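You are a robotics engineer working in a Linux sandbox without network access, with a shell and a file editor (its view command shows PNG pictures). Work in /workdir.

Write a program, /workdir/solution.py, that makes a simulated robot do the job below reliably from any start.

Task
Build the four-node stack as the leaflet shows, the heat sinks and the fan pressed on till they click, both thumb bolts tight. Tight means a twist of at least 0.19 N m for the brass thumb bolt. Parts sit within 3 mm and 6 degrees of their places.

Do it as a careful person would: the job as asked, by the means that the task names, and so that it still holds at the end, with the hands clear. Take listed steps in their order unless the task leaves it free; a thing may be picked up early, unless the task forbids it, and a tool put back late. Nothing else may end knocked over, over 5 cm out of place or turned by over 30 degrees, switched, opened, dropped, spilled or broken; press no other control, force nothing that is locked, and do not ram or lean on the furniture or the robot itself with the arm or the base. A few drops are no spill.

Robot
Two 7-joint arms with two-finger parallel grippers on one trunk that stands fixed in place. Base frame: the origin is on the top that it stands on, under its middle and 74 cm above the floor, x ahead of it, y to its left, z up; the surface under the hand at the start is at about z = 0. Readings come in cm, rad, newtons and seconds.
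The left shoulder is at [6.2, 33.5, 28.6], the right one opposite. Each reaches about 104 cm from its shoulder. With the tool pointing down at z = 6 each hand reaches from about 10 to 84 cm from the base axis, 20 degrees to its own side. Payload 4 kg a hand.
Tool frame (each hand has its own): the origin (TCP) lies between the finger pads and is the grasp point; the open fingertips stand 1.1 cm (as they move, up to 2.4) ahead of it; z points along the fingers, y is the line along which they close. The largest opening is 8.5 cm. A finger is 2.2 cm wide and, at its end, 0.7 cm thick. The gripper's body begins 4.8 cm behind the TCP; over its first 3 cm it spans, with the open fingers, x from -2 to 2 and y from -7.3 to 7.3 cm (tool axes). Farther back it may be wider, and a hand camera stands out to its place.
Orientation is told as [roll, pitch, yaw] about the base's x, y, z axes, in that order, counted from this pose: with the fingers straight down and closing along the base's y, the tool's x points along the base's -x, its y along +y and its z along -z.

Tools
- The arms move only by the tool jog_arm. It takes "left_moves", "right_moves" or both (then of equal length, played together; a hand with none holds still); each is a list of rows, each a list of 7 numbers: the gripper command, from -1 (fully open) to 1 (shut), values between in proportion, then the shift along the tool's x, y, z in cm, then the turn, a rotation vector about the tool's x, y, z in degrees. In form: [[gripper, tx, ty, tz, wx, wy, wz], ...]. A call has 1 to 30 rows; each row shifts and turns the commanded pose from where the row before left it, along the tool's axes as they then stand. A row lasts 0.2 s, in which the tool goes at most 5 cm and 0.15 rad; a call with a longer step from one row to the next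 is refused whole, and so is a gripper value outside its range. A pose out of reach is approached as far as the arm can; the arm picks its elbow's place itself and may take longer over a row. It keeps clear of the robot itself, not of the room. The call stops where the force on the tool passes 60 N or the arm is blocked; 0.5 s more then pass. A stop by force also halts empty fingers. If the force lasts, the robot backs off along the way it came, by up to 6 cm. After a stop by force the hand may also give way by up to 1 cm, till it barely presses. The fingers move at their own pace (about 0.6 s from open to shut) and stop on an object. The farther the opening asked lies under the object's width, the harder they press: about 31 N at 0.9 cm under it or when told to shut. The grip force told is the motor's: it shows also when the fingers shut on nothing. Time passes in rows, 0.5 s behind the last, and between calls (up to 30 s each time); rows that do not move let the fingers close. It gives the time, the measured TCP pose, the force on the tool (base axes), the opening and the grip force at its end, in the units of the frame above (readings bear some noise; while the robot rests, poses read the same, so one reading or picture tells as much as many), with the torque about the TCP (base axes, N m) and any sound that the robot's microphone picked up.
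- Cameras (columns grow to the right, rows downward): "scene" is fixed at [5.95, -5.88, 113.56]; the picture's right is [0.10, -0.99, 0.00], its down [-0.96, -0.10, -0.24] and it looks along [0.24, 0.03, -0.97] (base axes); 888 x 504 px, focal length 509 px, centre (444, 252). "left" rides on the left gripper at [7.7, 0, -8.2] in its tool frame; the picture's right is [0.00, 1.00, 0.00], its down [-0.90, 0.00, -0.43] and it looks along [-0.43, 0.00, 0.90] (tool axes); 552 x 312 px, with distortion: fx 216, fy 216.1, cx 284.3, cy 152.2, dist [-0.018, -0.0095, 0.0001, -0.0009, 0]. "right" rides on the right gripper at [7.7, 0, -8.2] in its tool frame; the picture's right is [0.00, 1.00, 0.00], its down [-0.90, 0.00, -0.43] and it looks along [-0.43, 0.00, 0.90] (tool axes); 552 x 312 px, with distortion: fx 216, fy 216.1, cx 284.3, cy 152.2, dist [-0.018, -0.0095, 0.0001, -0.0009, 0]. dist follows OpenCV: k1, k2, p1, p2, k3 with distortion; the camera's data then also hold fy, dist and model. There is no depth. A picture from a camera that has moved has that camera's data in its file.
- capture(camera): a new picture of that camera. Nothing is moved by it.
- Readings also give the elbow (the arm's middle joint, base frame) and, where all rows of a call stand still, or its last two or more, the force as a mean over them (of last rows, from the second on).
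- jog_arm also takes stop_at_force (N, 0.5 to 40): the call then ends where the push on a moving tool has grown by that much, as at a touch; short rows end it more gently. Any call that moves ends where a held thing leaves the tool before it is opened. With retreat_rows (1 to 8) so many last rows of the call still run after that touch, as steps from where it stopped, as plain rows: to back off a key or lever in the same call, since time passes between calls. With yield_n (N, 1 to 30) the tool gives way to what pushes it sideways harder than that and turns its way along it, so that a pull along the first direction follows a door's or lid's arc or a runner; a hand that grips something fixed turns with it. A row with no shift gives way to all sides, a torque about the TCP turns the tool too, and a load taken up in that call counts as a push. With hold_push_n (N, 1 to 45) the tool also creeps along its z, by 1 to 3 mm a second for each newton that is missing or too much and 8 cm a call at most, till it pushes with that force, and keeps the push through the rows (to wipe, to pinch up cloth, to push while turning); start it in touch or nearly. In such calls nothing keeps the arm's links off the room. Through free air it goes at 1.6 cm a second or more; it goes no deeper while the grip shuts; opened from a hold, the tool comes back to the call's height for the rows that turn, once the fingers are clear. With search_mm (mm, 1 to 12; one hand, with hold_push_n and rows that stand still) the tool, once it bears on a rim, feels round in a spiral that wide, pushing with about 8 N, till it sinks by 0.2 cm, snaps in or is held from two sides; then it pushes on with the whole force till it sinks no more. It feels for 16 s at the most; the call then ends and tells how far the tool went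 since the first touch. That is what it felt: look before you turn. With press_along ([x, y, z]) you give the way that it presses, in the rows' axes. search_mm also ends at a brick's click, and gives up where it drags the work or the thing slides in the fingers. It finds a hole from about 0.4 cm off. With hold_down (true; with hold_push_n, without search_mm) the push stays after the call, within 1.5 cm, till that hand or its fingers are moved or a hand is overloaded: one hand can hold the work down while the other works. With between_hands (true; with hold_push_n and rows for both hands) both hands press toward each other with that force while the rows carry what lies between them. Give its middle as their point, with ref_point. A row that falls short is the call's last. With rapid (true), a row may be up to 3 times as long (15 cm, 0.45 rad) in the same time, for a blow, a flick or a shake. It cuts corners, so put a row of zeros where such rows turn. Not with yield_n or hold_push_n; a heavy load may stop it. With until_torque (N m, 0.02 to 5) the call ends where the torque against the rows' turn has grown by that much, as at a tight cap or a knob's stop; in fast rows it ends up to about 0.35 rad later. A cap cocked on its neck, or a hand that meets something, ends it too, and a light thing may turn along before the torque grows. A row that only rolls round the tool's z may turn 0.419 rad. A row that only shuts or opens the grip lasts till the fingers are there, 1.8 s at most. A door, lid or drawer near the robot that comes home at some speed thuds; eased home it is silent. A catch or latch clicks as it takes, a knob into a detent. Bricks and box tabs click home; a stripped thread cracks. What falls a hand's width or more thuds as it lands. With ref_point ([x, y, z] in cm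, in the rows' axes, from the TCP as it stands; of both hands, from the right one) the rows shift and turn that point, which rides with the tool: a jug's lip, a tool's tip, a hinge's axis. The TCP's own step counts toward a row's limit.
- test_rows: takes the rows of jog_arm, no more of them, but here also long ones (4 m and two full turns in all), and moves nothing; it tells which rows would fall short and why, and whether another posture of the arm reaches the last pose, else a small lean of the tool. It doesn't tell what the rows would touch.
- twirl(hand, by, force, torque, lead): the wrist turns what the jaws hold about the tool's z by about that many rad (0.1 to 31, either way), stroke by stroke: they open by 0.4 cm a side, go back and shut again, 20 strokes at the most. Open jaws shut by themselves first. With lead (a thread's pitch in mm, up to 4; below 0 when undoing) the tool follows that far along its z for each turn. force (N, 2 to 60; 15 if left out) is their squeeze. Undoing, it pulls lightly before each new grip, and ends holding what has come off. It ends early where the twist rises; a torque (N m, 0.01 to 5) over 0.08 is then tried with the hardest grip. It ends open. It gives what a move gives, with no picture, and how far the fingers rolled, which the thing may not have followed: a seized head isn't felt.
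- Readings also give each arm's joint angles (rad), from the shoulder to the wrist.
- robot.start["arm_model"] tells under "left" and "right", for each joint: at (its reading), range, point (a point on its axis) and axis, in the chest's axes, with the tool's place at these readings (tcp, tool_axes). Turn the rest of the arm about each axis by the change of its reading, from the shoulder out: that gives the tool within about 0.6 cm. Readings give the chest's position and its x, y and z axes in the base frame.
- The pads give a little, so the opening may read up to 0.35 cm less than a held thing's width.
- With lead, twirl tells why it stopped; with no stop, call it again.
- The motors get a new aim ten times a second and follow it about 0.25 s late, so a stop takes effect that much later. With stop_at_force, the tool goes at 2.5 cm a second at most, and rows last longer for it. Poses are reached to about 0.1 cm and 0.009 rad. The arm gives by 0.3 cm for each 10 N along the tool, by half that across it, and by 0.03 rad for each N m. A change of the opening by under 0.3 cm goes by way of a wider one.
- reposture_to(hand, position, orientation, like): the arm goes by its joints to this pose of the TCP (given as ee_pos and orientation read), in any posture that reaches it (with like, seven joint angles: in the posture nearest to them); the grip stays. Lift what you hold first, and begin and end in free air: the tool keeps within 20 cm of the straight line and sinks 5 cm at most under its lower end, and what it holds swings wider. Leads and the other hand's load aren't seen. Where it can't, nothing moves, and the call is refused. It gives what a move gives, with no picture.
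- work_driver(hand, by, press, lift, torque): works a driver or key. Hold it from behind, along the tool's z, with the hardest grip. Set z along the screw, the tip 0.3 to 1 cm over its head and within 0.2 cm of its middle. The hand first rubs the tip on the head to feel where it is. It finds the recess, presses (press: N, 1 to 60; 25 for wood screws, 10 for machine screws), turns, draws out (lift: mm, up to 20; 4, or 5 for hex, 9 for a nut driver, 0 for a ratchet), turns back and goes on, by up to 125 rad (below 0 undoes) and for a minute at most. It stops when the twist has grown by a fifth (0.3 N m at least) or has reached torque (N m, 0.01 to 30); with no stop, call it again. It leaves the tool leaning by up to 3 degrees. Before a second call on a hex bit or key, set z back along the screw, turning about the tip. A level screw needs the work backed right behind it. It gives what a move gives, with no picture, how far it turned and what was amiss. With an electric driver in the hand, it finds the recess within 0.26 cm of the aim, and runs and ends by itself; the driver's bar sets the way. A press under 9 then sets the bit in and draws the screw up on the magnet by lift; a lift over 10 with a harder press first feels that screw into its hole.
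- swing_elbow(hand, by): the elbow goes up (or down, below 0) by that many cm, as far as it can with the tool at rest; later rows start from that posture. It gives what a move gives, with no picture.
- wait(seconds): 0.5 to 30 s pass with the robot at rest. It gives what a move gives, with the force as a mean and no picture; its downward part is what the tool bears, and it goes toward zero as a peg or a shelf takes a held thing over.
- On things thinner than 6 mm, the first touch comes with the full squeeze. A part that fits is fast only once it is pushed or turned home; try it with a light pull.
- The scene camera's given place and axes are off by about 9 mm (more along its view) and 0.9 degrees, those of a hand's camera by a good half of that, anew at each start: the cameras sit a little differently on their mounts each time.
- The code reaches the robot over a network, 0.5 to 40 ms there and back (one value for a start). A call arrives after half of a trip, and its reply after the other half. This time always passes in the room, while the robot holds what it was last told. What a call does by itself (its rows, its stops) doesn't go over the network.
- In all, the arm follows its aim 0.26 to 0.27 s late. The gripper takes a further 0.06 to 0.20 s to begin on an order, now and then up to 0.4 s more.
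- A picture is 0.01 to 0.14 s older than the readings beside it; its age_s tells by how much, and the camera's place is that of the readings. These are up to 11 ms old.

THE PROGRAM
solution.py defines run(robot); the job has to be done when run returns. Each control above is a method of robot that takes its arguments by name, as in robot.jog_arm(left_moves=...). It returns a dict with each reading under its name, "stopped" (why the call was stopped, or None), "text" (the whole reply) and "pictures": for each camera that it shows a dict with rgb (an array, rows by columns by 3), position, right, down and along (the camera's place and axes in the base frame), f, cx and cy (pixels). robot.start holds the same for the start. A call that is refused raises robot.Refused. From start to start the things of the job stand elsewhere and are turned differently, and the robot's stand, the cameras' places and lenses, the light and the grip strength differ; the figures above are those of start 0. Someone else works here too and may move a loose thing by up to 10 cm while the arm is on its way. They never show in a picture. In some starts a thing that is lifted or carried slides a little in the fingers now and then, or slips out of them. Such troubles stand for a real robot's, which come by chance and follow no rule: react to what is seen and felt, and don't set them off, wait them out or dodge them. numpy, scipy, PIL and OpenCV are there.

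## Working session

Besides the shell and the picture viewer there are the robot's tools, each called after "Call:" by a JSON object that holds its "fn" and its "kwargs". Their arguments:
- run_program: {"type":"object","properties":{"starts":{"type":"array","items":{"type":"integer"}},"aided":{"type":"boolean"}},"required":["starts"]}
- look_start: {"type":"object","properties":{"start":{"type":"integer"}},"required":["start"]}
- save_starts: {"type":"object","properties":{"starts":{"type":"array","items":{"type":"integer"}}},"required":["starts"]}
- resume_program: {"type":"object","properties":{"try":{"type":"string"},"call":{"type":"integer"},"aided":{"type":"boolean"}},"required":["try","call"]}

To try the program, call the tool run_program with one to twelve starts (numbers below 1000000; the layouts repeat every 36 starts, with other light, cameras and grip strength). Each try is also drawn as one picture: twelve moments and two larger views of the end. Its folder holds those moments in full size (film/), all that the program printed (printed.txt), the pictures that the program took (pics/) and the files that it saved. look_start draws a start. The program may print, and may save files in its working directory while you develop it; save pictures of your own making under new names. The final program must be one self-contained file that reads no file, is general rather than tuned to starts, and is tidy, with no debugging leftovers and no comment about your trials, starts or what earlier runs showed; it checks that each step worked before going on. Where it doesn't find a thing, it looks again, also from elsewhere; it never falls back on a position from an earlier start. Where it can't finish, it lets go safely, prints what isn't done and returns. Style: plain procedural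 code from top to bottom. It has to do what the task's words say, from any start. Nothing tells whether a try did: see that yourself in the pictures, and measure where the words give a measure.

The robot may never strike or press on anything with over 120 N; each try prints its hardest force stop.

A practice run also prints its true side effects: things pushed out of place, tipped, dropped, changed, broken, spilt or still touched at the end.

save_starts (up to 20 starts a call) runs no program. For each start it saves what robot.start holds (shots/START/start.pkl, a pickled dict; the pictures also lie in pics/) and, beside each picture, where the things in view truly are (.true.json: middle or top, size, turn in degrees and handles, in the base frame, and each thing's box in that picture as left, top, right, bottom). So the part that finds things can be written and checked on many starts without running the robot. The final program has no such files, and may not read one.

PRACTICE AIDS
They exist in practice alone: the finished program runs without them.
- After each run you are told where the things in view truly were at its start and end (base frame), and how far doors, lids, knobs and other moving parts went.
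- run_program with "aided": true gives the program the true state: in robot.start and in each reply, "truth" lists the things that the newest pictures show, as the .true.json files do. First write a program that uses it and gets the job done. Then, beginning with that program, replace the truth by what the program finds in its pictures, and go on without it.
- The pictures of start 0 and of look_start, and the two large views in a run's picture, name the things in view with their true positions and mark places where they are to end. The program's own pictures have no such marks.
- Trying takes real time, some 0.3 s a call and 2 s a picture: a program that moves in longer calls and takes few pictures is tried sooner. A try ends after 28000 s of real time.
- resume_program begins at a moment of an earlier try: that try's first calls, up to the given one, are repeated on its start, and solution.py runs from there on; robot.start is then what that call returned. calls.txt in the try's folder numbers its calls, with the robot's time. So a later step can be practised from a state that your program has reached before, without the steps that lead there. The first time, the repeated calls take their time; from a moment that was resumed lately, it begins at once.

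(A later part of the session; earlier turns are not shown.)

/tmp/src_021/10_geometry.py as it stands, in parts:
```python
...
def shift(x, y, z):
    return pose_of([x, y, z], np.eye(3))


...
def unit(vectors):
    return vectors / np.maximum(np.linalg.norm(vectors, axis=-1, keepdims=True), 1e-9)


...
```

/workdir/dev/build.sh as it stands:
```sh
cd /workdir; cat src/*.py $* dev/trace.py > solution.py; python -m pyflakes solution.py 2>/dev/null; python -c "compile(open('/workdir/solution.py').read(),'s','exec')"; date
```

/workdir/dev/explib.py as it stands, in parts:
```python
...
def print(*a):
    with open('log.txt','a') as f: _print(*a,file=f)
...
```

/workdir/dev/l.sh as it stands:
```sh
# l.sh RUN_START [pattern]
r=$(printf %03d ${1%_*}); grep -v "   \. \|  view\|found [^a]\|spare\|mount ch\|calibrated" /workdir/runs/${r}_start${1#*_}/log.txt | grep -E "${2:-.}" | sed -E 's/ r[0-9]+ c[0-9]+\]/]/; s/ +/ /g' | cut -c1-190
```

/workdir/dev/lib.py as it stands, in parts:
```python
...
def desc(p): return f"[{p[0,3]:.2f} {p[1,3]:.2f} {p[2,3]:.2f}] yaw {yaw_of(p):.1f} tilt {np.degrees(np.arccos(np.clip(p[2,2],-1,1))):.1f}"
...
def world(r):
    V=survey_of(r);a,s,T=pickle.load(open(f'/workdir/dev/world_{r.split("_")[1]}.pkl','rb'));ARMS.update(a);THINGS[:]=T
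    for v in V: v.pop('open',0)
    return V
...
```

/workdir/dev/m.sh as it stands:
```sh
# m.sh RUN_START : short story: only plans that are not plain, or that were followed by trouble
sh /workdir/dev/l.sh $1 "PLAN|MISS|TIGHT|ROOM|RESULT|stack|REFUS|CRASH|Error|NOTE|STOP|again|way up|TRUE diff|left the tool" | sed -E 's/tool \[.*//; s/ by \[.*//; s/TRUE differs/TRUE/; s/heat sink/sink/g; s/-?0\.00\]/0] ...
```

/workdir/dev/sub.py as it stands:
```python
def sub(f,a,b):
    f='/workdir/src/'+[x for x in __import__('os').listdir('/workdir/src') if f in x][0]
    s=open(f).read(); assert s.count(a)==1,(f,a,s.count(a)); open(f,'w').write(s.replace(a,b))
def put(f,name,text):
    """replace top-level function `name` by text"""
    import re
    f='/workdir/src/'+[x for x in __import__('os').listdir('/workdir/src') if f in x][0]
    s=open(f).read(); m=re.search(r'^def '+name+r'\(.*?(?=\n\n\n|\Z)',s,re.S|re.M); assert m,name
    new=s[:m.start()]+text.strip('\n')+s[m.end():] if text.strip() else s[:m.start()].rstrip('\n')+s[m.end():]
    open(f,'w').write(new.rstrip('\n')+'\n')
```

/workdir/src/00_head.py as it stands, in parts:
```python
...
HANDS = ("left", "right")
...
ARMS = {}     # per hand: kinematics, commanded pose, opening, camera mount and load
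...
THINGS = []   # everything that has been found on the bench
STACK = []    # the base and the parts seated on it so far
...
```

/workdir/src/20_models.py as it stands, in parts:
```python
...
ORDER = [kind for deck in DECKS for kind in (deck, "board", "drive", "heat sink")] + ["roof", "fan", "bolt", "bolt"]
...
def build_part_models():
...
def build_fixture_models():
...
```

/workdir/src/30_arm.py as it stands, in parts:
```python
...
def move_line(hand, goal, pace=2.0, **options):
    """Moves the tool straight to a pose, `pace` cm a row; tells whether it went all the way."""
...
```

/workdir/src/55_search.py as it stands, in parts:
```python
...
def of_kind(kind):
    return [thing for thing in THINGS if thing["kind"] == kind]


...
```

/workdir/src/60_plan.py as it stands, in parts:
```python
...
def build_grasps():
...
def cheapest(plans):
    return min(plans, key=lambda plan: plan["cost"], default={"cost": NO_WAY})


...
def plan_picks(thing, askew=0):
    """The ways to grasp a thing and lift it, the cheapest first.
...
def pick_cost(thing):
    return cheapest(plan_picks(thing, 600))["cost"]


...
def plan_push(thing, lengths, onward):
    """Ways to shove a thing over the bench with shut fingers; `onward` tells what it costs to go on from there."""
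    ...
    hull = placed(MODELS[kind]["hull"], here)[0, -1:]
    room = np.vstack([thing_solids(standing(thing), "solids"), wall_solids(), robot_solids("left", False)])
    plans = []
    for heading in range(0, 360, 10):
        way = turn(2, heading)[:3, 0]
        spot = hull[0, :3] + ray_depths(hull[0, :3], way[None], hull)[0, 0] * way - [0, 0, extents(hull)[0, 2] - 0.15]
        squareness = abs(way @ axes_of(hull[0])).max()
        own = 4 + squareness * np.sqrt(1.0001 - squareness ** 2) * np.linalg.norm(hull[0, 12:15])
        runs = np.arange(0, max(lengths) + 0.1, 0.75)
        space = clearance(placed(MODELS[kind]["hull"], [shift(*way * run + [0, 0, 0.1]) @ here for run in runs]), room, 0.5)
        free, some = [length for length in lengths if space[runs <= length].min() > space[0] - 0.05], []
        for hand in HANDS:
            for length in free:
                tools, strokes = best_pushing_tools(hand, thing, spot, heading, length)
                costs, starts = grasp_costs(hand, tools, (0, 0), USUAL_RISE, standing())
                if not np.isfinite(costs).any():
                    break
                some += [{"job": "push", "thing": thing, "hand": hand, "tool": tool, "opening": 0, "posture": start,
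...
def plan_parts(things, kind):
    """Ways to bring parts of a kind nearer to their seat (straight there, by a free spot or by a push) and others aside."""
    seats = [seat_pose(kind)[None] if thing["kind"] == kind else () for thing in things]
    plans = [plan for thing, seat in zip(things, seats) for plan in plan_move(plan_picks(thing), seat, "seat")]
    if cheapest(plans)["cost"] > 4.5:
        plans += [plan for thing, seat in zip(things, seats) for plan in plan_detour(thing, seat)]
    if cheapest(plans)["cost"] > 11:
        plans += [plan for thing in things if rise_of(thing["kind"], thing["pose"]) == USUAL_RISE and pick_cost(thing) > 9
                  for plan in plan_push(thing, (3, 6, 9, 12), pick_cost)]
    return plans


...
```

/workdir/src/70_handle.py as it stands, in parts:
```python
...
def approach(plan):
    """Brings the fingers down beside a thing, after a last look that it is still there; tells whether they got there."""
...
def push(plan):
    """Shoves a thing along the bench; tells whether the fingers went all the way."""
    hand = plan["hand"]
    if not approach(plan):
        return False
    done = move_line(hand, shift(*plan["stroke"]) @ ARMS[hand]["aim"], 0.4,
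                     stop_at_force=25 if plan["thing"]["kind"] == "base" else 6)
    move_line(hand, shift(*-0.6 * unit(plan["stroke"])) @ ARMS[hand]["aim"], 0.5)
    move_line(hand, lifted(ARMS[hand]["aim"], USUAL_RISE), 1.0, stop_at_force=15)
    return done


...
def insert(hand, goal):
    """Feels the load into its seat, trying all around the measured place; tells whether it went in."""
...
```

```bash
cd /workdir; cat > /tmp/a.py <<'E'
exec(open('/workdir/dev/lib.py').read())
build_part_models();build_fixture_models();build_grasps()
world('20_31')
for t in THINGS: t['seated']=False
STACK[:]=of_kind('base');STACK[0]['seated']=True
hard=min(of_kind('heat sink'),key=lambda t:np.linalg.norm(t['pose'][:2,3]-(54,-40)))
THINGS[:]=[t for t in THINGS if t['kind'] not in ORDER[:16] or t is hard];p0=hard['pose']
print([desc(t['pose']) for t in of_kind('bolt')])
for dx in eval(sys.argv[1]):
    hard['pose']=shift(dx,0,0)@p0;o=[]
    P=plan_push(hard,(1.5,3,4.5,6,9),lambda t:0)
    for h in HANDS:
      for s in(-1,1):
        Q=[p for p in P if p['hand']==h and p['stroke'][0]*s>0]
        o.append(f"{h[0]}{s:+d}:"+','.join(f"{L}({len({round(p['stroke'][1]/p['stroke'][0],2) for p in Q if p['length']==L})})" for L in sorted({p['length'] for p in Q})))
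    print(dx,round(pick_cost(hard),1),round(cheapest(plan_picks(hard,4000))['cost'],1),*o,flush=True)
E
export OMP_NUM_THREADS=1 OPENBLAS_NUM_THREADS=1; python /tmp/a.py -7.5,-6,-4.5,-3,-1.5 > /tmp/l1.txt & python /tmp/a.py 0,1.5,3,4.5,6,7.5; wait; cat /tmp/l1.txt
```

```text
['[53.67 -34.57 0.49] yaw -0.0 tilt 0.1', '[53.78 -29.36 0.49] yaw 0.0 tilt 1.0']
0 30 30 l-1: l+1:1.5(7),3(1) r-1:1.5(4) r+1:1.5(6)
1.5 30 30 l-1: l+1:1.5(5) r-1:1.5(10) r+1:1.5(5)
3 30 30 l-1: l+1: r-1:1.5(16),3(5) r+1:1.5(3)
4.5 5.0 5.8 l-1: l+1: r-1:1.5(17),3(10),4.5(3) r+1:1.5(13),3(5),4.5(2)
6 4.4 2.6 l-1:1.5(1) l+1: r-1:1.5(17),3(10),4.5(8) r+1:1.5(13),3(6),4.5(5),6(5)
7.5 1.7 1.7 l-1:1.5(4) l+1:1.5(4) r-1:1.5(16),3(9),4.5(8),6(4) r+1:1.5(14),3(8),4.5(7),6(4)
['[53.67 -34.57 0.49] yaw -0.0 tilt 0.1', '[53.78 -29.36 0.49] yaw 0.0 tilt 1.0']
-7.5 4.6 3.1 l-1:1.5(16),3(9),4.5(8),6(7),9(6) l+1:1.5(17),3(12),4.5(10),6(6),9(3) r-1:1.5(17),3(10),4.5(9),6(8),9(7) r+1:1.5(17),3(12),4.5(10),6(5)
-6 4.5 4.3 l-1:1.5(17),3(10),4.5(8),6(7),9(7) l+1:1.5(16),3(10),4.5(6),6(4),9(1) r-1:1.5(15),3(9),4.5(8),6(7),9(6) r+1:1.5(17),3(9),4.5(1)
-4.5 5.6 4.6 l-1:1.5(13),3(6),4.5(5),6(4),9(3) l+1:1.5(17),3(6),4.5(3),6(1) r-1:1.5(12),3(5),4.5(4),6(4),9(1) r+1:1.5(17),3(3),4.5(1)
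-3 30 30 l-1:1.5(11),3(6),4.5(4),6(4),9(3) l+1:1.5(16),3(3),4.5(2) r-1:1.5(7),3(4),4.5(3),6(1) r+1:1.5(15),3(3)
-1.5 30 30 l-1:1.5(3),3(1),4.5(1) l+1:1.5(8),3(1),4.5(1) r-1:1.5(3),3(1) r+1:1.5(7),3(1)
```

```bash
cd /workdir; python - <<'E'
import sys; sys.path.insert(0,'dev')
from sub import *
sub('60_','plan_push(thing, (3, 6, 9, 12), pick_cost)','plan_push(thing, (1.5, 3, 5, 8, 12), pick_cost)')
sub('60_','''        runs = np.arange(0, max(lengths) + 0.1, 0.75)
''','''        own += 6 * max(-way @ thing.get("shoved", way), 0)
        runs = np.arange(0, max(lengths) + 0.1, 0.5)
''')
sub('70_','''    done = move_line(hand, shift(*plan["stroke"]) @ ARMS[hand]["aim"], 0.4,
                     stop_at_force=25 if plan["thing"]["kind"] == "base" else 6)
    move_line(hand, shift(*-0.6 * unit(plan["stroke"])) @ ARMS[hand]["aim"], 0.5)
''','''    thing["shoved"] = unit(plan["stroke"])
    done = move_line(hand, shift(*plan["stroke"]) @ ARMS[hand]["aim"], 0.4,
                     stop_at_force=25 if thing["kind"] == "base" else 6)
    move_line(hand, shift(*-0.6 * thing["shoved"]) @ ARMS[hand]["aim"], 0.5)
''')
sub('70_','''    hand = plan["hand"]
    if not approach(plan):
        return False
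    thing["shoved"]''','''    thing, hand = plan["thing"], plan["hand"]
    if not approach(plan):
        return False
    thing["shoved"]''')
E
export OMP_NUM_THREADS=1 OPENBLAS_NUM_THREADS=1; python dev/lane.py 19_21 39,-62 8 > /tmp/l1.txt & python dev/lane.py 20_31 54,-40 8; wait; cat /tmp/l1.txt; sh dev/build.sh
```

```text
20_31 0 73 pushL14[ 1. -0.] pushL14[1. 0.] pushR14[1. 1.] detourR6 seatR1
20_31 1 72 pushR14[-2.  0.] pushL17[-2.  0.] pushL10[-8.  3.] seatR1
20_31 2 168 pushL14[ 1. -0.] pushL15[2. 0.] pushR20[-1.  0.] pushR14[-1.  0.] pushR14[-1.  1.] pushL15[-1.  0.] pushL9[-7.  4.] seatL2
20_31 3 68 pushL14[ 1. -0.] pushL14[1. 0.] pushR14[2. 0.] detourR7 seatR1
20_31 4 68 pushR14[-1.  1.] pushR16[-1.  1.] pushL9[-7.  4.] seatR1
Still running in the background as job /tmp/bash_jobs.1000/f02d82b26571 (pid 11106).
```

```bash
cd /workdir; tail -n +6 /tmp/bash_jobs.1000/f02d82b26571/stdout; grep -c "NOTE DROP" solution.py
```

```text
20_31 5 158 pushL14[ 1. -0.] pushL14[1. 1.] pushR20[-1.  0.] pushR13[-2.  0.] pushR14[-1.  0.] pushL16[-1.  1.] pushL9[-7.  4.] seatR1
20_31 6 56 pushR14[-1.  0.] pushL13[-5.  2.] detourR7 seatR1
20_31 7 64 pushR14[ 1. -0.] pushR15[1. 1.] pushL15[2. 0.] detourR6 seatR1
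19_21 0 9 pushR13[-3.  1.] detourR7 seatL1
19_21 1 30 pushR15[-1.  0.] pushR15[-1.  1.] pushR11[-3.  1.] detourR6 seatL1
19_21 2 17 pushR15[-1.  0.] pushR15[-1.  0.] detourR10 seatL1
19_21 3 16 pushR15[-1.  0.] pushR13[-3.  0.] detourR7 seatL1
19_21 4 15 pushR15[-1.  0.] pushR13[-2.  0.] detourR10 seatL1
19_21 5 7 pushR13[-3.  1.] detourR10 seatL1
19_21 6 14 pushR15[-1.  0.] pushR15[-1.  0.] detourR11 seatL1
19_21 7 14 pushR15[-1.  0.] pushR15[-1.  0.] detourR7 seatL1
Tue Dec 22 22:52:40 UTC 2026
0
```

Call:
{"fn": "run_program", "kwargs": {"starts": [103,93,77,79,82,95,98,100,102,107,74,101], "aided": true}}

```text
start 103: the program ran to its end; ended at 1574 s after 765 calls; force stops 0; side effects: none; picture: runs/024_start103/film.png
truly, at the start (base frame, cm): stack base middle [27.2, -0.8, 1.0], turned -88.0 degrees; blue deck middle [44.1, 31.2, 1.7], turned -82.0 degrees; node board middle [24.4, -15.8, 2.4], turned -135.0 degrees; silver drive middle [46.2, -10.5, 1.6], turned 0.0 degrees; green deck middle [25.7, 15.9, 1.7], turned -119.0 degrees; node board middle [26.6, -32.7, 2.8], turned 76.0 degrees; silver drive middle [46.2, -14.5, 1.6], turned 0.0 degrees; yellow deck middle [21.5, 32.8, 1.7], turned 172.0 degrees; node board middle [44.4, -1.2, 1.9], turned 93.0 degrees; silver drive middle [40.4, -17.5, 1.1], turned 95.0 degrees; red deck middle [41.7, 16.8, 1.7], turned -88.0 degrees; node board middle [45.8, -39.2, 0.8], turned 84.0 degrees; silver drive middle [41.7, -28.3, 1.1], turned 61.0 degrees; white roof middle [44.1, 2.1, 0.6], turned -94.0 degrees; black heat sink middle [47.9, -30.0, 0.7], turned 126.0 degrees; black heat sink middle [54.6, -40.6, 0.7], turned 80.0 degrees
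truly, at the end (base frame, cm): stack base middle [27.1, -0.8, 1.0], turned -88.0 degrees; blue deck middle [27.1, -0.8, 3.1], turned -88.0 degrees; node board middle [25.5, -0.9, 3.0], turned -88.0 degrees; green deck middle [27.2, -0.9, 5.9], turned -88.0 degrees; node board middle [25.5, -1.0, 8.6], turned -88.0 degrees; yellow deck middle [27.2, -0.9, 8.7], turned -88.0 degrees; node board middle [25.5, -1.0, 5.8], turned -88.0 degrees; red deck middle [27.2, -0.9, 11.5], turned -88.0 degrees; node board middle [25.5, -1.0, 11.4], turned -88.0 degrees; white roof middle [27.2, -0.9, 13.1], turned -88.0 degrees; black heat sink middle [25.4, 0.2, 11.6], turned -88.0 degrees; roof fan middle [27.2, -0.9, 13.9], turned -178.0 degrees; brass thumb bolt middle [31.4, 4.5, 8.1], turned -109.0 degrees; brass thumb bolt middle [22.8, -6.2, 8.1], turned -103.0 degrees
The stack is built and both bolts are tight.

start 93: the program ran to its end; ended at 1923 s after 871 calls; force stops 0; side effects: none; picture: runs/024_start93/film.png
truly, at the start (base frame, cm): stack base middle [24.5, -18.6, 1.0], turned -94.0 degrees; blue deck middle [35.5, 11.6, 1.7], turned -88.0 degrees; silver drive middle [41.9, -29.3, 1.6], turned -1.0 degrees; green deck middle [18.7, -2.6, 1.7], turned -89.0 degrees; node board middle [18.2, -60.0, 0.8], turned 23.0 degrees; silver drive middle [61.9, -43.7, 1.1], turned 163.0 degrees; yellow deck middle [17.2, 12.2, 1.7], turned -93.0 degrees; node board middle [23.8, -33.7, 2.4], turned -23.0 degrees; silver drive middle [41.7, -37.3, 1.6], turned -1.0 degrees; red deck middle [39.6, -4.9, 1.7], turned 84.0 degrees; node board middle [11.9, -19.4, 0.8], turned 71.0 degrees; silver drive middle [63.8, -49.8, 1.1], turned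 -137.0 degrees; white roof middle [39.4, -19.8, 0.6], turned -5.0 degrees; black heat sink middle [39.2, -62.7, 0.7], turned 151.0 degrees; black heat sink middle [54.8, -49.8, 0.7], turned 44.0 degrees; black heat sink middle [26.3, -58.2, 0.7], turned -40.0 degrees
truly, at the end (base frame, cm): stack base middle [24.5, -18.6, 1.0], turned -94.0 degrees; blue deck middle [24.6, -18.5, 3.1], turned -94.0 degrees; node board middle [22.8, -18.5, 8.6], turned -94.0 degrees; silver drive middle [28.5, -18.8, 2.8], turned 86.0 degrees; green deck middle [24.6, -18.5, 5.9], turned -94.0 degrees; node board middle [22.8, -18.4, 11.4], turned -94.0 degrees; silver drive middle [28.5, -18.8, 11.2], turned -94.0 degrees; yellow deck middle [24.6, -18.5, 8.7], turned -94.0 degrees; node board middle [22.9, -18.5, 3.0], turned -94.0 degrees; silver drive middle [28.5, -18.8, 5.6], turned 86.0 degrees; red deck middle [24.5, -18.5, 11.5], turned -94.0 degrees; node board middle [22.9, -18.5, 5.8], turned -94.0 degrees; silver drive middle [28.5, -18.8, 8.4], turned 86.0 degrees; white roof middle [39.4, -19.8, 0.6], turned -5.0 degrees; black heat sink middle [39.8, -63.8, 0.7], turned 179.0 degrees; black heat sink middle [22.9, -17.2, 8.8], turned 85.0 degrees
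Not done: fit the heat sink, fit the roof, fit the fan, fit the bolt, fit the bolt, tighten a bolt, tighten a bolt

start 77: the program ran to its end; ended at 1370 s after 665 calls; force stops 0; side effects: none; picture: runs/024_start77/film.png
truly, at the start (base frame, cm): stack base middle [23.6, -0.9, 1.0], turned 45.0 degrees; blue deck middle [43.0, 31.3, 1.7], turned -88.0 degrees; node board middle [20.5, -38.0, 0.8], turned 153.0 degrees; silver drive middle [46.2, -10.5, 1.6], turned 0.0 degrees; green deck middle [26.1, 17.2, 1.7], turned -101.0 degrees; node board middle [15.9, -18.6, 0.8], turned 70.0 degrees; silver drive middle [46.2, -14.5, 1.6], turned 0.0 degrees; yellow deck middle [25.7, 31.8, 1.7], turned -91.0 degrees; node board middle [39.8, 3.1, 1.7], turned -146.0 degrees; silver drive middle [46.2, -18.5, 1.6], turned 0.0 degrees; red deck middle [40.6, 16.7, 1.7], turned -87.0 degrees; node board middle [28.3, -25.6, 2.2], turned -179.0 degrees; silver drive middle [46.2, -22.5, 1.6], turned 0.0 degrees; white roof middle [44.9, -0.4, 0.6], turned -99.0 degrees; black heat sink middle [30.6, -39.5, 0.7], turned 135.0 degrees; black heat sink middle [46.8, -41.2, 0.7], turned 167.0 degrees
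truly, at the end (base frame, cm): stack base middle [23.7, -0.9, 1.0], turned 45.0 degrees; blue deck middle [23.7, -0.9, 3.1], turned 45.0 degrees; node board middle [24.9, -1.9, 11.4], turned 45.0 degrees; green deck middle [23.7, -0.9, 5.9], turned 45.0 degrees; yellow deck middle [23.7, -0.8, 8.7], turned 45.0 degrees; red deck middle [23.7, -0.8, 11.5], turned 45.0 degrees; white roof middle [23.7, -0.8, 13.1], turned 45.0 degrees; black heat sink middle [24.0, -2.8, 11.6], turned 45.0 degrees; roof fan middle [23.7, -0.8, 13.9], turned -134.0 degrees; brass thumb bolt middle [16.8, -1.5, 8.1], turned 49.0 degrees; brass thumb bolt middle [30.5, -0.3, 8.1], turned 52.0 degrees
The stack is built and both bolts are tight.

start 79: the program ran to its end; ended at 1469 s after 688 calls; force stops 0; side effects: none; picture: runs/024_start79/film.png
truly, at the start (base frame, cm): stack base middle [23.2, -3.7, 1.0], turned -11.0 degrees; blue deck middle [40.6, 32.4, 1.7], turned -84.0 degrees; node board middle [15.4, -23.8, 2.4], turned -24.0 degrees; silver drive middle [47.2, -9.6, 1.6], turned -4.0 degrees; green deck middle [24.9, 15.6, 1.7], turned -120.0 degrees; node board middle [19.9, -39.0, 1.9], turned 60.0 degrees; silver drive middle [42.3, -29.4, 1.1], turned -7.0 degrees; yellow deck middle [20.1, 34.1, 1.7], turned -94.0 degrees; node board middle [37.8, 1.2, 1.6], turned -172.0 degrees; silver drive middle [46.7, -17.6, 1.6], turned -4.0 degrees; red deck middle [43.5, 18.1, 1.7], turned -92.0 degrees; node board middle [63.0, -38.2, 1.5], turned 118.0 degrees; silver drive middle [43.5, -38.6, 1.1], turned -83.0 degrees; white roof middle [42.8, 0.6, 0.6], turned -97.0 degrees; black heat sink middle [48.3, -39.4, 0.7], turned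 165.0 degrees; black heat sink middle [32.8, -41.9, 0.7], turned 39.0 degrees
truly, at the end (base frame, cm): stack base middle [23.2, -3.6, 1.0], turned -11.0 degrees; blue deck middle [23.2, -3.7, 3.1], turned -10.0 degrees; green deck middle [23.2, -3.6, 5.9], turned -10.0 degrees; yellow deck middle [23.2, -3.7, 8.7], turned -10.0 degrees; red deck middle [23.2, -3.7, 11.5], turned -10.0 degrees; node board middle [23.0, -5.4, 11.4], turned -10.0 degrees; white roof middle [23.2, -3.7, 13.1], turned -10.0 degrees; black heat sink middle [21.7, -5.1, 11.6], turned -10.0 degrees; roof fan middle [23.2, -3.7, 13.9], turned -100.0 degrees; brass thumb bolt middle [18.9, 1.7, 8.1], turned -31.0 degrees; brass thumb bolt middle [27.6, -9.0, 8.1], turned -24.0 degrees
The stack is built and both bolts are tight.

start 82: the program ran to its end; ended at 1367 s after 660 calls; force stops 0; side effects: none; picture: runs/024_start82/film.png
truly, at the start (base frame, cm): stack base middle [25.5, -28.8, 1.0], turned -86.0 degrees; blue deck middle [40.3, 2.2, 1.7], turned -80.0 degrees; node board middle [13.5, -42.5, 2.0], turned -162.0 degrees; silver drive middle [46.3, -39.2, 1.6], turned 9.0 degrees; green deck middle [25.3, -12.9, 1.7], turned -94.0 degrees; node board middle [19.4, -55.9, 2.6], turned 31.0 degrees; silver drive middle [46.9, -43.2, 1.6], turned 9.0 degrees; yellow deck middle [13.8, 3.8, 1.7], turned -115.0 degrees; node board middle [27.7, -45.8, 2.4], turned 11.0 degrees; silver drive middle [47.6, -47.1, 1.6], turned 9.0 degrees; red deck middle [44.0, -13.2, 1.7], turned -91.0 degrees; node board middle [44.1, -64.8, 1.5], turned 126.0 degrees; silver drive middle [33.6, -69.5, 1.1], turned -12.0 degrees; white roof middle [44.3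, -28.5, 0.6], turned -13.0 degrees; black heat sink middle [17.3, -68.4, 0.7], turned -133.0 degrees; black heat sink middle [38.0, -63.2, 0.7], turned -152.0 degrees
truly, at the end (base frame, cm): stack base middle [27.9, -28.8, 1.0], turned -86.0 degrees; blue deck middle [27.9, -28.9, 3.1], turned -86.0 degrees; green deck middle [27.9, -28.9, 5.9], turned -86.0 degrees; yellow deck middle [27.9, -28.9, 8.7], turned -86.0 degrees; red deck middle [27.9, -28.9, 11.5], turned -86.0 degrees; white roof middle [27.9, -28.9, 13.1], turned -86.0 degrees; roof fan middle [27.9, -28.9, 13.9], turned 4.0 degrees; brass thumb bolt middle [32.0, -23.3, 8.1], turned -108.0 degrees; brass thumb bolt middle [23.8, -34.4, 8.1], turned -102.0 degrees
The stack is built and both bolts are tight.

start 95: the program ran to its end; ended at 1728 s after 776 calls; force stops 0; side effects: none; picture: runs/024_start95/film.png
truly, at the start (base frame, cm): stack base middle [25.8, 1.3, 1.0], turned -66.0 degrees; blue deck middle [44.8, 31.2, 1.7], turned -67.0 degrees; node board middle [17.1, -16.2, 1.2], turned -69.0 degrees; silver drive middle [66.2, -27.9, 1.1], turned 0.0 degrees; green deck middle [19.0, 17.8, 1.7], turned 4.0 degrees; node board middle [16.1, -32.5, 1.8], turned 101.0 degrees; silver drive middle [52.9, -18.6, 1.1], turned 94.0 degrees; yellow deck middle [20.8, 34.7, 1.7], turned -81.0 degrees; node board middle [30.1, -18.6, 2.4], turned -29.0 degrees; silver drive middle [62.4, -39.6, 1.1], turned -155.0 degrees; red deck middle [45.1, 15.0, 1.7], turned -100.0 degrees; node board middle [35.6, -33.2, 2.1], turned -96.0 degrees; silver drive middle [46.1, -32.9, 1.1], turned 48.0 degrees; white roof middle [46.1, -0.1, 0.6], turned -84.0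 degrees; black heat sink middle [59.9, -33.3, 0.7], turned 126.0 degrees; black heat sink middle [50.9, -39.8, 0.7], turned -1.0 degrees
truly, at the end (base frame, cm): stack base middle [25.8, 1.2, 1.0], turned -66.0 degrees; blue deck middle [25.8, 1.3, 3.1], turned -66.0 degrees; node board middle [24.3, 0.5, 3.0], turned -66.0 degrees; green deck middle [25.8, 1.3, 5.9], turned -66.0 degrees; node board middle [24.3, 0.5, 11.4], turned -66.0 degrees; yellow deck middle [25.8, 1.3, 8.7], turned -66.0 degrees; node board middle [24.3, 0.6, 5.8], turned -66.0 degrees; red deck middle [25.8, 1.3, 11.5], turned -66.0 degrees; node board middle [24.3, 0.6, 8.6], turned -66.0 degrees; white roof middle [25.8, 1.3, 13.1], turned -66.0 degrees; black heat sink middle [23.7, 1.6, 11.6], turned 114.0 degrees; roof fan middle [25.8, 1.3, 13.9], turned -66.0 degrees; brass thumb bolt middle [27.7, 7.8, 8.1], turned -92.0 degrees; brass thumb bolt middle [23.9, -5.4, 8.1], turned -90.0 degrees
The stack is built and both bolts are tight.

start 98: the program ran to its end; ended at 1511 s after 739 calls; force stops 0; side effects: none; picture: runs/024_start98/film.png
truly, at the start (base frame, cm): stack base middle [22.6, -8.1, 1.0], turned 88.0 degrees; blue deck middle [44.2, 25.5, 1.7], turned -64.0 degrees; node board middle [17.6, -37.4, 0.8], turned 76.0 degrees; silver drive middle [44.7, -13.9, 1.6], turned 6.0 degrees; green deck middle [16.9, 9.4, 1.7], turned 127.0 degrees; node board middle [30.3, -26.8, 2.2], turned -6.0 degrees; silver drive middle [62.0, -30.5, 1.1], turned 171.0 degrees; yellow deck middle [26.6, 28.0, 1.7], turned -94.0 degrees; node board middle [39.1, -4.7, 1.9], turned -89.0 degrees; silver drive middle [69.6, -34.4, 1.1],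 turned -70.0 degrees; red deck middle [40.6, 9.3, 1.7], turned 166.0 degrees; node board middle [44.0, -39.6, 0.8], turned 105.0 degrees; silver drive middle [45.9, -25.8, 1.6], turned 6.0 degrees; white roof middle [44.1, -4.5, 0.6], turned -179.0 degrees; black heat sink middle [30.9, -43.2, 0.7], turned -80.0 degrees; black heat sink middle [62.8, -37.4, 0.7], turned -54.0 degrees
truly, at the end (base frame, cm): stack base middle [22.6, -8.1, 1.0], turned 88.0 degrees; blue deck middle [22.7, -8.1, 3.1], turned 88.0 degrees; node board middle [24.4, -8.1, 11.4], turned 88.0 degrees; green deck middle [22.7, -8.1, 5.9], turned 88.0 degrees; node board middle [24.4, -8.0, 8.6], turned 88.0 degrees; yellow deck middle [22.7, -8.1, 8.7], turned 88.0 degrees; node board middle [24.4, -8.1, 3.0], turned 88.0 degrees; red deck middle [22.7, -8.1, 11.5], turned 88.0 degrees; node board middle [24.4, -8.1, 5.8], turned 88.0 degrees; white roof middle [22.7, -8.1, 13.1], turned 88.0 degrees; roof fan middle [22.7, -8.1, 13.9], turned 178.0 degrees; brass thumb bolt middle [27.3, -3.0, 8.1], turned 106.0 degrees; brass thumb bolt middle [18.0, -13.2, 8.1], turned 105.0 degrees
The stack is built and both bolts are tight.

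start 100: the program ran to its end; ended at 1741 s after 804 calls; force stops 0; side effects: none; picture: runs/024_start100/film.png
truly, at the start (base frame, cm): stack base middle [22.5, -16.8, 1.0], turned -153.0 degrees; blue deck middle [40.4, 16.4, 1.7], turned -92.0 degrees; node board middle [40.3, -18.2, 1.9], turned 42.0 degrees; silver drive middle [45.7, -27.8, 1.6], turned 4.0 degrees; green deck middle [28.2, -0.3, 1.7], turned -175.0 degrees; node board middle [25.8, -44.6, 2.4], turned -90.0 degrees; silver drive middle [63.0, -44.8, 1.1], turned -49.0 degrees; yellow deck middle [15.6, 16.7, 1.7], turned 26.0 degrees; node board middle [16.1, -46.8, 0.8], turned 12.0 degrees; silver drive middle [49.4, -45.3, 1.1], turned 79.0 degrees; red deck middle [44.0, 0.5, 1.7], turned -24.0 degrees; node board middle [35.6, -52.1, 1.7], turned -129.0 degrees; silver drive middle [46.2, -53.0, 1.1], turned -148.0 degrees; white roof middle [39.9, -17.0, 0.6], turned -100.0 degrees; black heat sink middle [23.3, -55.2, 0.7], turned 120.0 degrees; black heat sink middle [28.5, -53.8, 0.7], turned 27.0 degrees
truly, at the end (base frame, cm): stack base middle [22.5, -16.7, 1.0], turned -152.0 degrees; blue deck middle [22.5, -16.7, 3.1], turned -152.0 degrees; green deck middle [22.5, -16.7, 5.9], turned -152.0 degrees; yellow deck middle [22.5, -16.7, 8.7], turned -152.0 degrees; node board middle [21.6, -15.2, 11.4], turned -153.0 degrees; red deck middle [22.5, -16.7, 11.5], turned -152.0 degrees; white roof middle [22.5, -16.7, 13.1], turned -152.0 degrees; roof fan middle [22.5, -16.7, 13.9], turned 28.0 degrees; brass thumb bolt middle [15.8, -15.3, 8.1], turned -168.0 degrees; brass thumb bolt middle [29.2, -18.2, 8.1], turned -168.0 degrees
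The stack is built and both bolts are tight.

start 102: the program ran to its end; ended at 1411 s after 700 calls; force stops 0; side effects: none; picture: runs/024_start102/film.png
truly, at the start (base frame, cm): stack base middle [28.7, -1.0, 1.0], turned -90.0 degrees; blue deck middle [43.7, 32.3, 1.7], turned -86.0 degrees; node board middle [37.6, -35.6, 1.9], turned -56.0 degrees; silver drive middle [50.2, 16.7, 1.1], turned 110.0 degrees; green deck middle [19.3, 16.8, 1.7], turned -73.0 degrees; node board middle [16.0, -9.3, 0.8], turned -54.0 degrees; silver drive middle [46.2, -14.5, 1.6], turned 0.0 degrees; yellow deck middle [29.7, 32.8, 1.7], turned -90.0 degrees; node board middle [48.9, -3.4, 1.7], turned 43.0 degrees; silver drive middle [62.7, -32.1, 1.1], turned 92.0 degrees; red deck middle [40.3, 17.4, 1.7], turned -85.0 degrees; node board middle [24.9, -34.2, 2.4], turned 12.0 degrees; silver drive middle [68.3, -35.2, 1.1], turned 144.0 degrees; white roof middle [45.3, 1.6, 0.6], turned 146.0 degrees; black heat sink middle [46.1, -32.5, 0.7], turned -48.0 degrees; black heat sink middle [59.0, -40.8, 0.7], turned -176.0 degrees
truly, at the end (base frame, cm): stack base middle [28.7, -0.9, 1.0], turned -91.0 degrees; blue deck middle [28.8, -0.9, 3.1], turned -91.0 degrees; green deck middle [28.8, -0.9, 5.9], turned -91.0 degrees; yellow deck middle [28.8, -0.9, 8.7], turned -91.0 degrees; node board middle [27.1, -0.9, 11.4], turned -91.0 degrees; red deck middle [28.8, -0.9, 11.5], turned -91.0 degrees; white roof middle [28.8, -0.9, 13.1], turned -91.0 degrees; black heat sink middle [27.1, 0.3, 11.6], turned 88.0 degrees; roof fan middle [28.8, -0.9, 13.9], turned -91.0 degrees; brass thumb bolt middle [33.3, 4.2, 8.1],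 turned -99.0 degrees; brass thumb bolt middle [24.2, -6.1, 8.1], turned -101.0 degrees
The stack is built and both bolts are tight.

start 107: the program ran to its end; ended at 1854 s after 894 calls; force stops 0; side effects: none; picture: runs/024_start107/film.png
truly, at the start (base frame, cm): stack base middle [23.2, -22.5, 1.0], turned 174.0 degrees; blue deck middle [40.0, 12.4, 1.7], turned -167.0 degrees; node board middle [21.5, -35.6, 2.6], turned 85.0 degrees; silver drive middle [45.1, -30.2, 1.6], turned 2.0 degrees; green deck middle [18.5, -2.5, 1.7], turned 30.0 degrees; node board middle [19.9, -49.5, 1.7], turned 137.0 degrees; silver drive middle [45.3, -34.2, 1.6], turned 2.0 degrees; yellow deck middle [11.9, 14.3, 1.7], turned 5.0 degrees; node board middle [30.1, -37.4, 2.4], turned -75.0 degrees; silver drive middle [42.4, -58.5, 1.1], turned -20.0 degrees; red deck middle [43.5, -4.0, 1.7], turned -91.0 degrees; node board middle [38.6, -23.1, 1.7], turned 118.0 degrees; silver drive middle [66.7, -49.3, 1.1], turned 43.0 degrees; white roof middle [43.7, -18.7, 0.6], turned -84.0 degrees; black heat sink middle [61.4, -59.2, 0.7], turned -104.0 degrees; black heat sink middle [43.6, -52.8, 0.7], turned 57.0 degrees
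truly, at the end (base frame, cm): stack base middle [23.2, -22.5, 1.0], turned 174.0 degrees; blue deck middle [23.3, -22.6, 3.1], turned 174.0 degrees; node board middle [23.4, -20.9, 11.4], turned 174.0 degrees; green deck middle [23.3, -22.6, 5.9], turned 174.0 degrees; node board middle [23.4, -20.9, 8.6], turned 174.0 degrees; yellow deck middle [23.3, -22.6, 8.7], turned 174.0 degrees; red deck middle [23.3, -22.6, 11.5], turned 174.0 degrees; white roof middle [23.3, -22.6, 13.1], turned 174.0 degrees; roof fan middle [23.3, -22.6, 13.9], turned 174.0 degrees; brass thumb bolt middle [18.4, -17.6, 8.1], turned 161.0 degrees; brass thumb bolt middle [28.0, -27.5, 8.1], turned 169.0 degrees
The stack is built and both bolts are tight.

start 74: the program ran to its end; ended at 1387 s after 674 calls; force stops 0; side effects: none; picture: runs/024_start74/film.png
truly, at the start (base frame, cm): stack base middle [20.9, -45.0, 1.0], turned -104.0 degrees; blue deck middle [34.5, -12.2, 1.7], turned -90.0 degrees; node board middle [18.1, -64.4, 2.4], turned -89.0 degrees; silver drive middle [32.5, -48.0, 1.1], turned 91.0 degrees; green deck middle [23.6, -28.7, 1.7], turned -89.0 degrees; node board middle [19.5, -81.5, 1.8], turned 87.0 degrees; silver drive middle [64.7, -76.5, 1.1], turned -124.0 degrees; yellow deck middle [7.2, -13.3, 1.7], turned -28.0 degrees; node board middle [30.9, -61.9, 2.4], turned 77.0 degrees; silver drive middle [36.4, -87.2, 1.1], turned -3.0 degrees; red deck middle [38.0, -30.5, 1.7], turned -89.0 degrees; node board middle [37.4, -79.2, 2.3], turned 136.0 degrees; silver drive middle [41.3, -64.1, 1.6], turned -176.0 degrees; white roof middle [40.1, -46.2, 0.6], turned -93.0 degrees; black heat sink middle [26.8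, -86.0, 0.7], turned 36.0 degrees; black heat sink middle [41.0, -79.0, 0.7], turned -146.0 degrees
truly, at the end (base frame, cm): stack base middle [20.9, -45.0, 1.0], turned -104.0 degrees; blue deck middle [20.9, -45.0, 3.1], turned -104.0 degrees; node board middle [19.3, -44.7, 3.0], turned -104.0 degrees; silver drive middle [24.7, -46.0, 5.6], turned -105.0 degrees; green deck middle [20.9, -45.0, 5.9], turned -104.0 degrees; yellow deck middle [20.9, -45.0, 8.7], turned -104.0 degrees; node board middle [19.3, -44.6, 11.4], turned -104.0 degrees; red deck middle [20.9, -45.0, 11.5], turned -104.0 degrees; white roof middle [20.9, -45.0, 13.1], turned -104.0 degrees; black heat sink middle [19.6, -43.5, 3.2], turned 75.0 degrees; roof fan middle [20.9, -45.0, 13.9], turned -104.0 degrees; brass thumb bolt middle [26.5, -41.0, 8.1], turned -112.0 degrees; brass thumb bolt middle [15.4, -49.1, 8.1], turned -108.0 degrees
The stack is built and both bolts are tight.

start 101: the program ran to its end; ended at 1365 s after 653 calls; force stops 0; side effects: none; picture: runs/024_start101/film.png
truly, at the start (base frame, cm): stack base middle [28.7, -6.0, 1.0], turned -90.0 degrees; blue deck middle [45.2, 27.1, 1.7], turned -94.0 degrees; node board middle [28.3, -43.1, 2.3], turned -73.0 degrees; silver drive middle [15.5, -10.7, 1.1], turned -26.0 degrees; green deck middle [27.1, 10.0, 1.7], turned -9.0 degrees; node board middle [19.0, -37.3, 2.8], turned -74.0 degrees; silver drive middle [44.7, -12.9, 1.1], turned -1.0 degrees; yellow deck middle [17.6, 26.2, 1.7], turned -87.0 degrees; node board middle [32.3, -18.8, 1.9], turned -3.0 degrees; silver drive middle [46.2, -23.5, 1.6], turned 0.0 degrees; red deck middle [40.9, 10.3, 1.7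], turned -88.0 degrees; node board middle [44.7, -30.5, 2.1], turned 56.0 degrees; silver drive middle [44.5, -41.3, 1.1], turned 64.0 degrees; white roof middle [44.7, -4.5, 0.6], turned -92.0 degrees; black heat sink middle [38.0, -45.3, 0.7], turned -166.0 degrees; black heat sink middle [61.1, -40.9, 0.7], turned -175.0 degrees
truly, at the end (base frame, cm): stack base middle [28.7, -6.1, 1.0], turned -90.0 degrees; blue deck middle [28.7, -6.0, 3.1], turned -90.0 degrees; green deck middle [28.7, -6.0, 5.9], turned -90.0 degrees; node board middle [27.1, -6.0, 11.4], turned -90.0 degrees; yellow deck middle [28.7, -6.0, 8.7], turned -90.0 degrees; red deck middle [28.7, -6.0, 11.5], turned -90.0 degrees; white roof middle [28.7, -6.0, 13.1], turned -90.0 degrees; black heat sink middle [27.1, -4.8, 11.6], turned -90.0 degrees; roof fan middle [28.7, -6.0, 13.9], turned -90.0 degrees; brass thumb bolt middle [33.1, -0.8, 8.1], turned -103.0 degrees; brass thumb bolt middle [24.2, -11.3, 8.1], turned -101.0 degrees
The stack is built and both bolts are tight.
```

```bash
cd /workdir; cp solution.py dev/solution_024.py; sh dev/m.sh 24_93 130; for s in 103 77 79 82 95 98 100 102 107 74 101; do echo "== $s: $(sh dev/m.sh 24_$s | grep -c MISS) misses, $(sh dev/m.sh 24_$s | grep -c NOTE) notes, slid $(grep -c SLID runs/024_start$s/log.txt), lost $(grep -c 'left the tool' runs/024_start$s/log.txt)"; done
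```

```text
[55] ROOM 6.81 30 None
[191] PLAN sink detour right 3.3 [51.93 -55.80 0] y149 to [39.43 7.73 0] y-153 
[213]   ag sink 13 0.39 [36.69 11.19 0] y147
[219] way up sink 3.78 0.0
[258] PLAN board detour right 4.7 [11.64 -49.14 0] y27 to [29.12 7.19 0] y23 
[277] TRUE board [29.1, 7.3, 0.8] 23.0 0
[283]   ag board 13 0.27 [29.10 7.23 -0.03] y23 tilt 0.1
[408] PLAN sink push right 14.8 [39.20 -62.74 0] y150 to [37.72 -62.48 0] y150 
[420] TRUE sink [38.0, -62.9, 0.7] 153.0 0
[428]   ag sink 13 0.41 [38.01 -62.89 0] y153
[428] PLAN sink push right 15.3 [38.01 -62.89 0] y153 to [36.53 -62.63 0] y153 
[441] TRUE sink [36.9, -63.0, 0.7] 156.0 0
[449]   ag sink 13 0.42 [36.96 -63.06 0] y154
[449] PLAN sink push right 20.4 [36.96 -63.06 0] y154 to [38.44 -62.80 0] y154 
[463] TRUE sink [38.0, -63.1, 0.7] 160.0 0
[471]   ag sink 13 0.42 [38.01 -63.14 0] y159
[471] PLAN sink push right 16.0 [38.01 -63.14 0] y159 to [39.49 -62.88 0] y159 
[486] TRUE sink [38.6, -63.2, 0.7] 165.0 0
[494]   ag sink 13 0.38 [38.67 -63.19 0] y164
[494] PLAN sink push right 17.8 [38.67 -63.19 0] y164 to [40.17 -63.19 0] y164 
[507] TRUE sink [39.9, -63.4, 0.7] 165.0 0
[515]   ag sink 13 0.4 [39.85 -63.41 0] y166
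[515] PLAN sink push right 18.7 [39.85 -63.41 0] y166 to [41.35 -63.41 0] y166 
[529] TRUE sink [40.9, -63.4, 0.7] 168.0 0
[536]   ag sink 13 0.37 [40.93 -63.50 0] y168
[536] PLAN sink push right 24.0 [40.93 -63.50 0] y168 to [39.43 -63.50 0] y168 
[549] TRUE sink [39.8, -63.8, 0.7] 179.0 0
[555]   ag sink 13 0.39 [39.79 -63.85 0] y178
[555] NOTE survey for sink 30
[606] NOTE candidate sink 0.12 [21.24 -12.50 2.55] y175 tilt 90.7
[617]   ag sink 13 0.15 [21.55 -12.57 2.55] y177 tilt 90.7
[626]   ag sink 27 0.21 [27.14 -13.87 3.05] y174 tilt 83.9
[637]   ag sink 8 0.31 [22.80 -12.30 2.96] y-2 tilt 95.5
[643] way up sink 0.0 -0.12
[643] PLAN sink push right 37.7 [39.79 -63.85 0] y178 to [38.29 -63.85 0] y178 
[643] NOTE survey for sink 37.73
[695] NOTE candidate sink 0.1 [47.85 15.07 2.14] y8 tilt 3.5
[705]   ag sink 13 0.11 [49.28 15.34 2.08] y142 tilt 7.3
[714]   ag sink 27 0.18 [25.56 -12.84 3.11] y178 tilt 103.8
[723]   ag sink 8 0.18 [29.89 -19.82 2.65] y84 tilt 99.6
[723] NOTE candidate sink 0.1 [22.70 -17.41 10.72] y-93 tilt 2.5
[732]   ag sink 13 0.13 [21.48 -24.31 11.31] y-156 tilt 91.5
[742]   ag sink 27 0.15 [30.01 -18.97 3.17] y-109 tilt 97.9
[752]   ag sink 8 0.26 [29.54 -16.85 3.73] y86 tilt 114.5
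[760] way up sink 0.0 0.0
[760] NOTE survey for sink 30
[813] NOTE candidate sink 0.21 [30.12 -21.73 3.44] y-120 tilt 107.3
[822]   ag sink 13 0.22 [29.49 -22.03 2.64] y86 tilt 91.7
[831]   ag sink 27 0.16 [29.49 -22.02 2.64] y86 tilt 91.7
[842]   ag sink 8 0.17 [26.61 -23.85 2.49] y170 tilt 29.4
[842] NOTE candidate sink 0.09 [48.77 14.64 2.15] y84 tilt 11.1
[851]   ag sink 13 0.09 [48.30 15.06 2.39] y65 tilt 11.2
[860]   ag sink 27 0.11 [49.38 15.07 2.35] y128 tilt 12.5
[869]   ag sink 8 0.09 [48.32 15.07 2.39] y65 tilt 11.2
[871] RESULT ['fit the sink', 'fit the roof', 'fit the fan', 'fit the bolt', 'fit the bolt', 'tighten a bolt', 'tighten a bolt']
== 103: 1 misses, 0 notes, slid 1, lost 0
== 77: 2 misses, 0 notes, slid 4, lost 2
== 79: 0 misses, 0 notes, slid 1, lost 0
== 82: 1 misses, 1 notes, slid 4, lost 1
== 95: 2 misses, 0 notes, slid 0, lost 0
== 98: 0 misses, 0 notes, slid 1, lost 0
== 100: 0 misses, 0 notes, slid 0, lost 0
== 102: 0 misses, 0 notes, slid 1, lost 0
== 107: 4 misses, 0 notes, slid 3, lost 3
== 74: 1 misses, 0 notes, slid 1, lost 0
== 101: 0 misses, 0 notes, slid 0, lost 0
```

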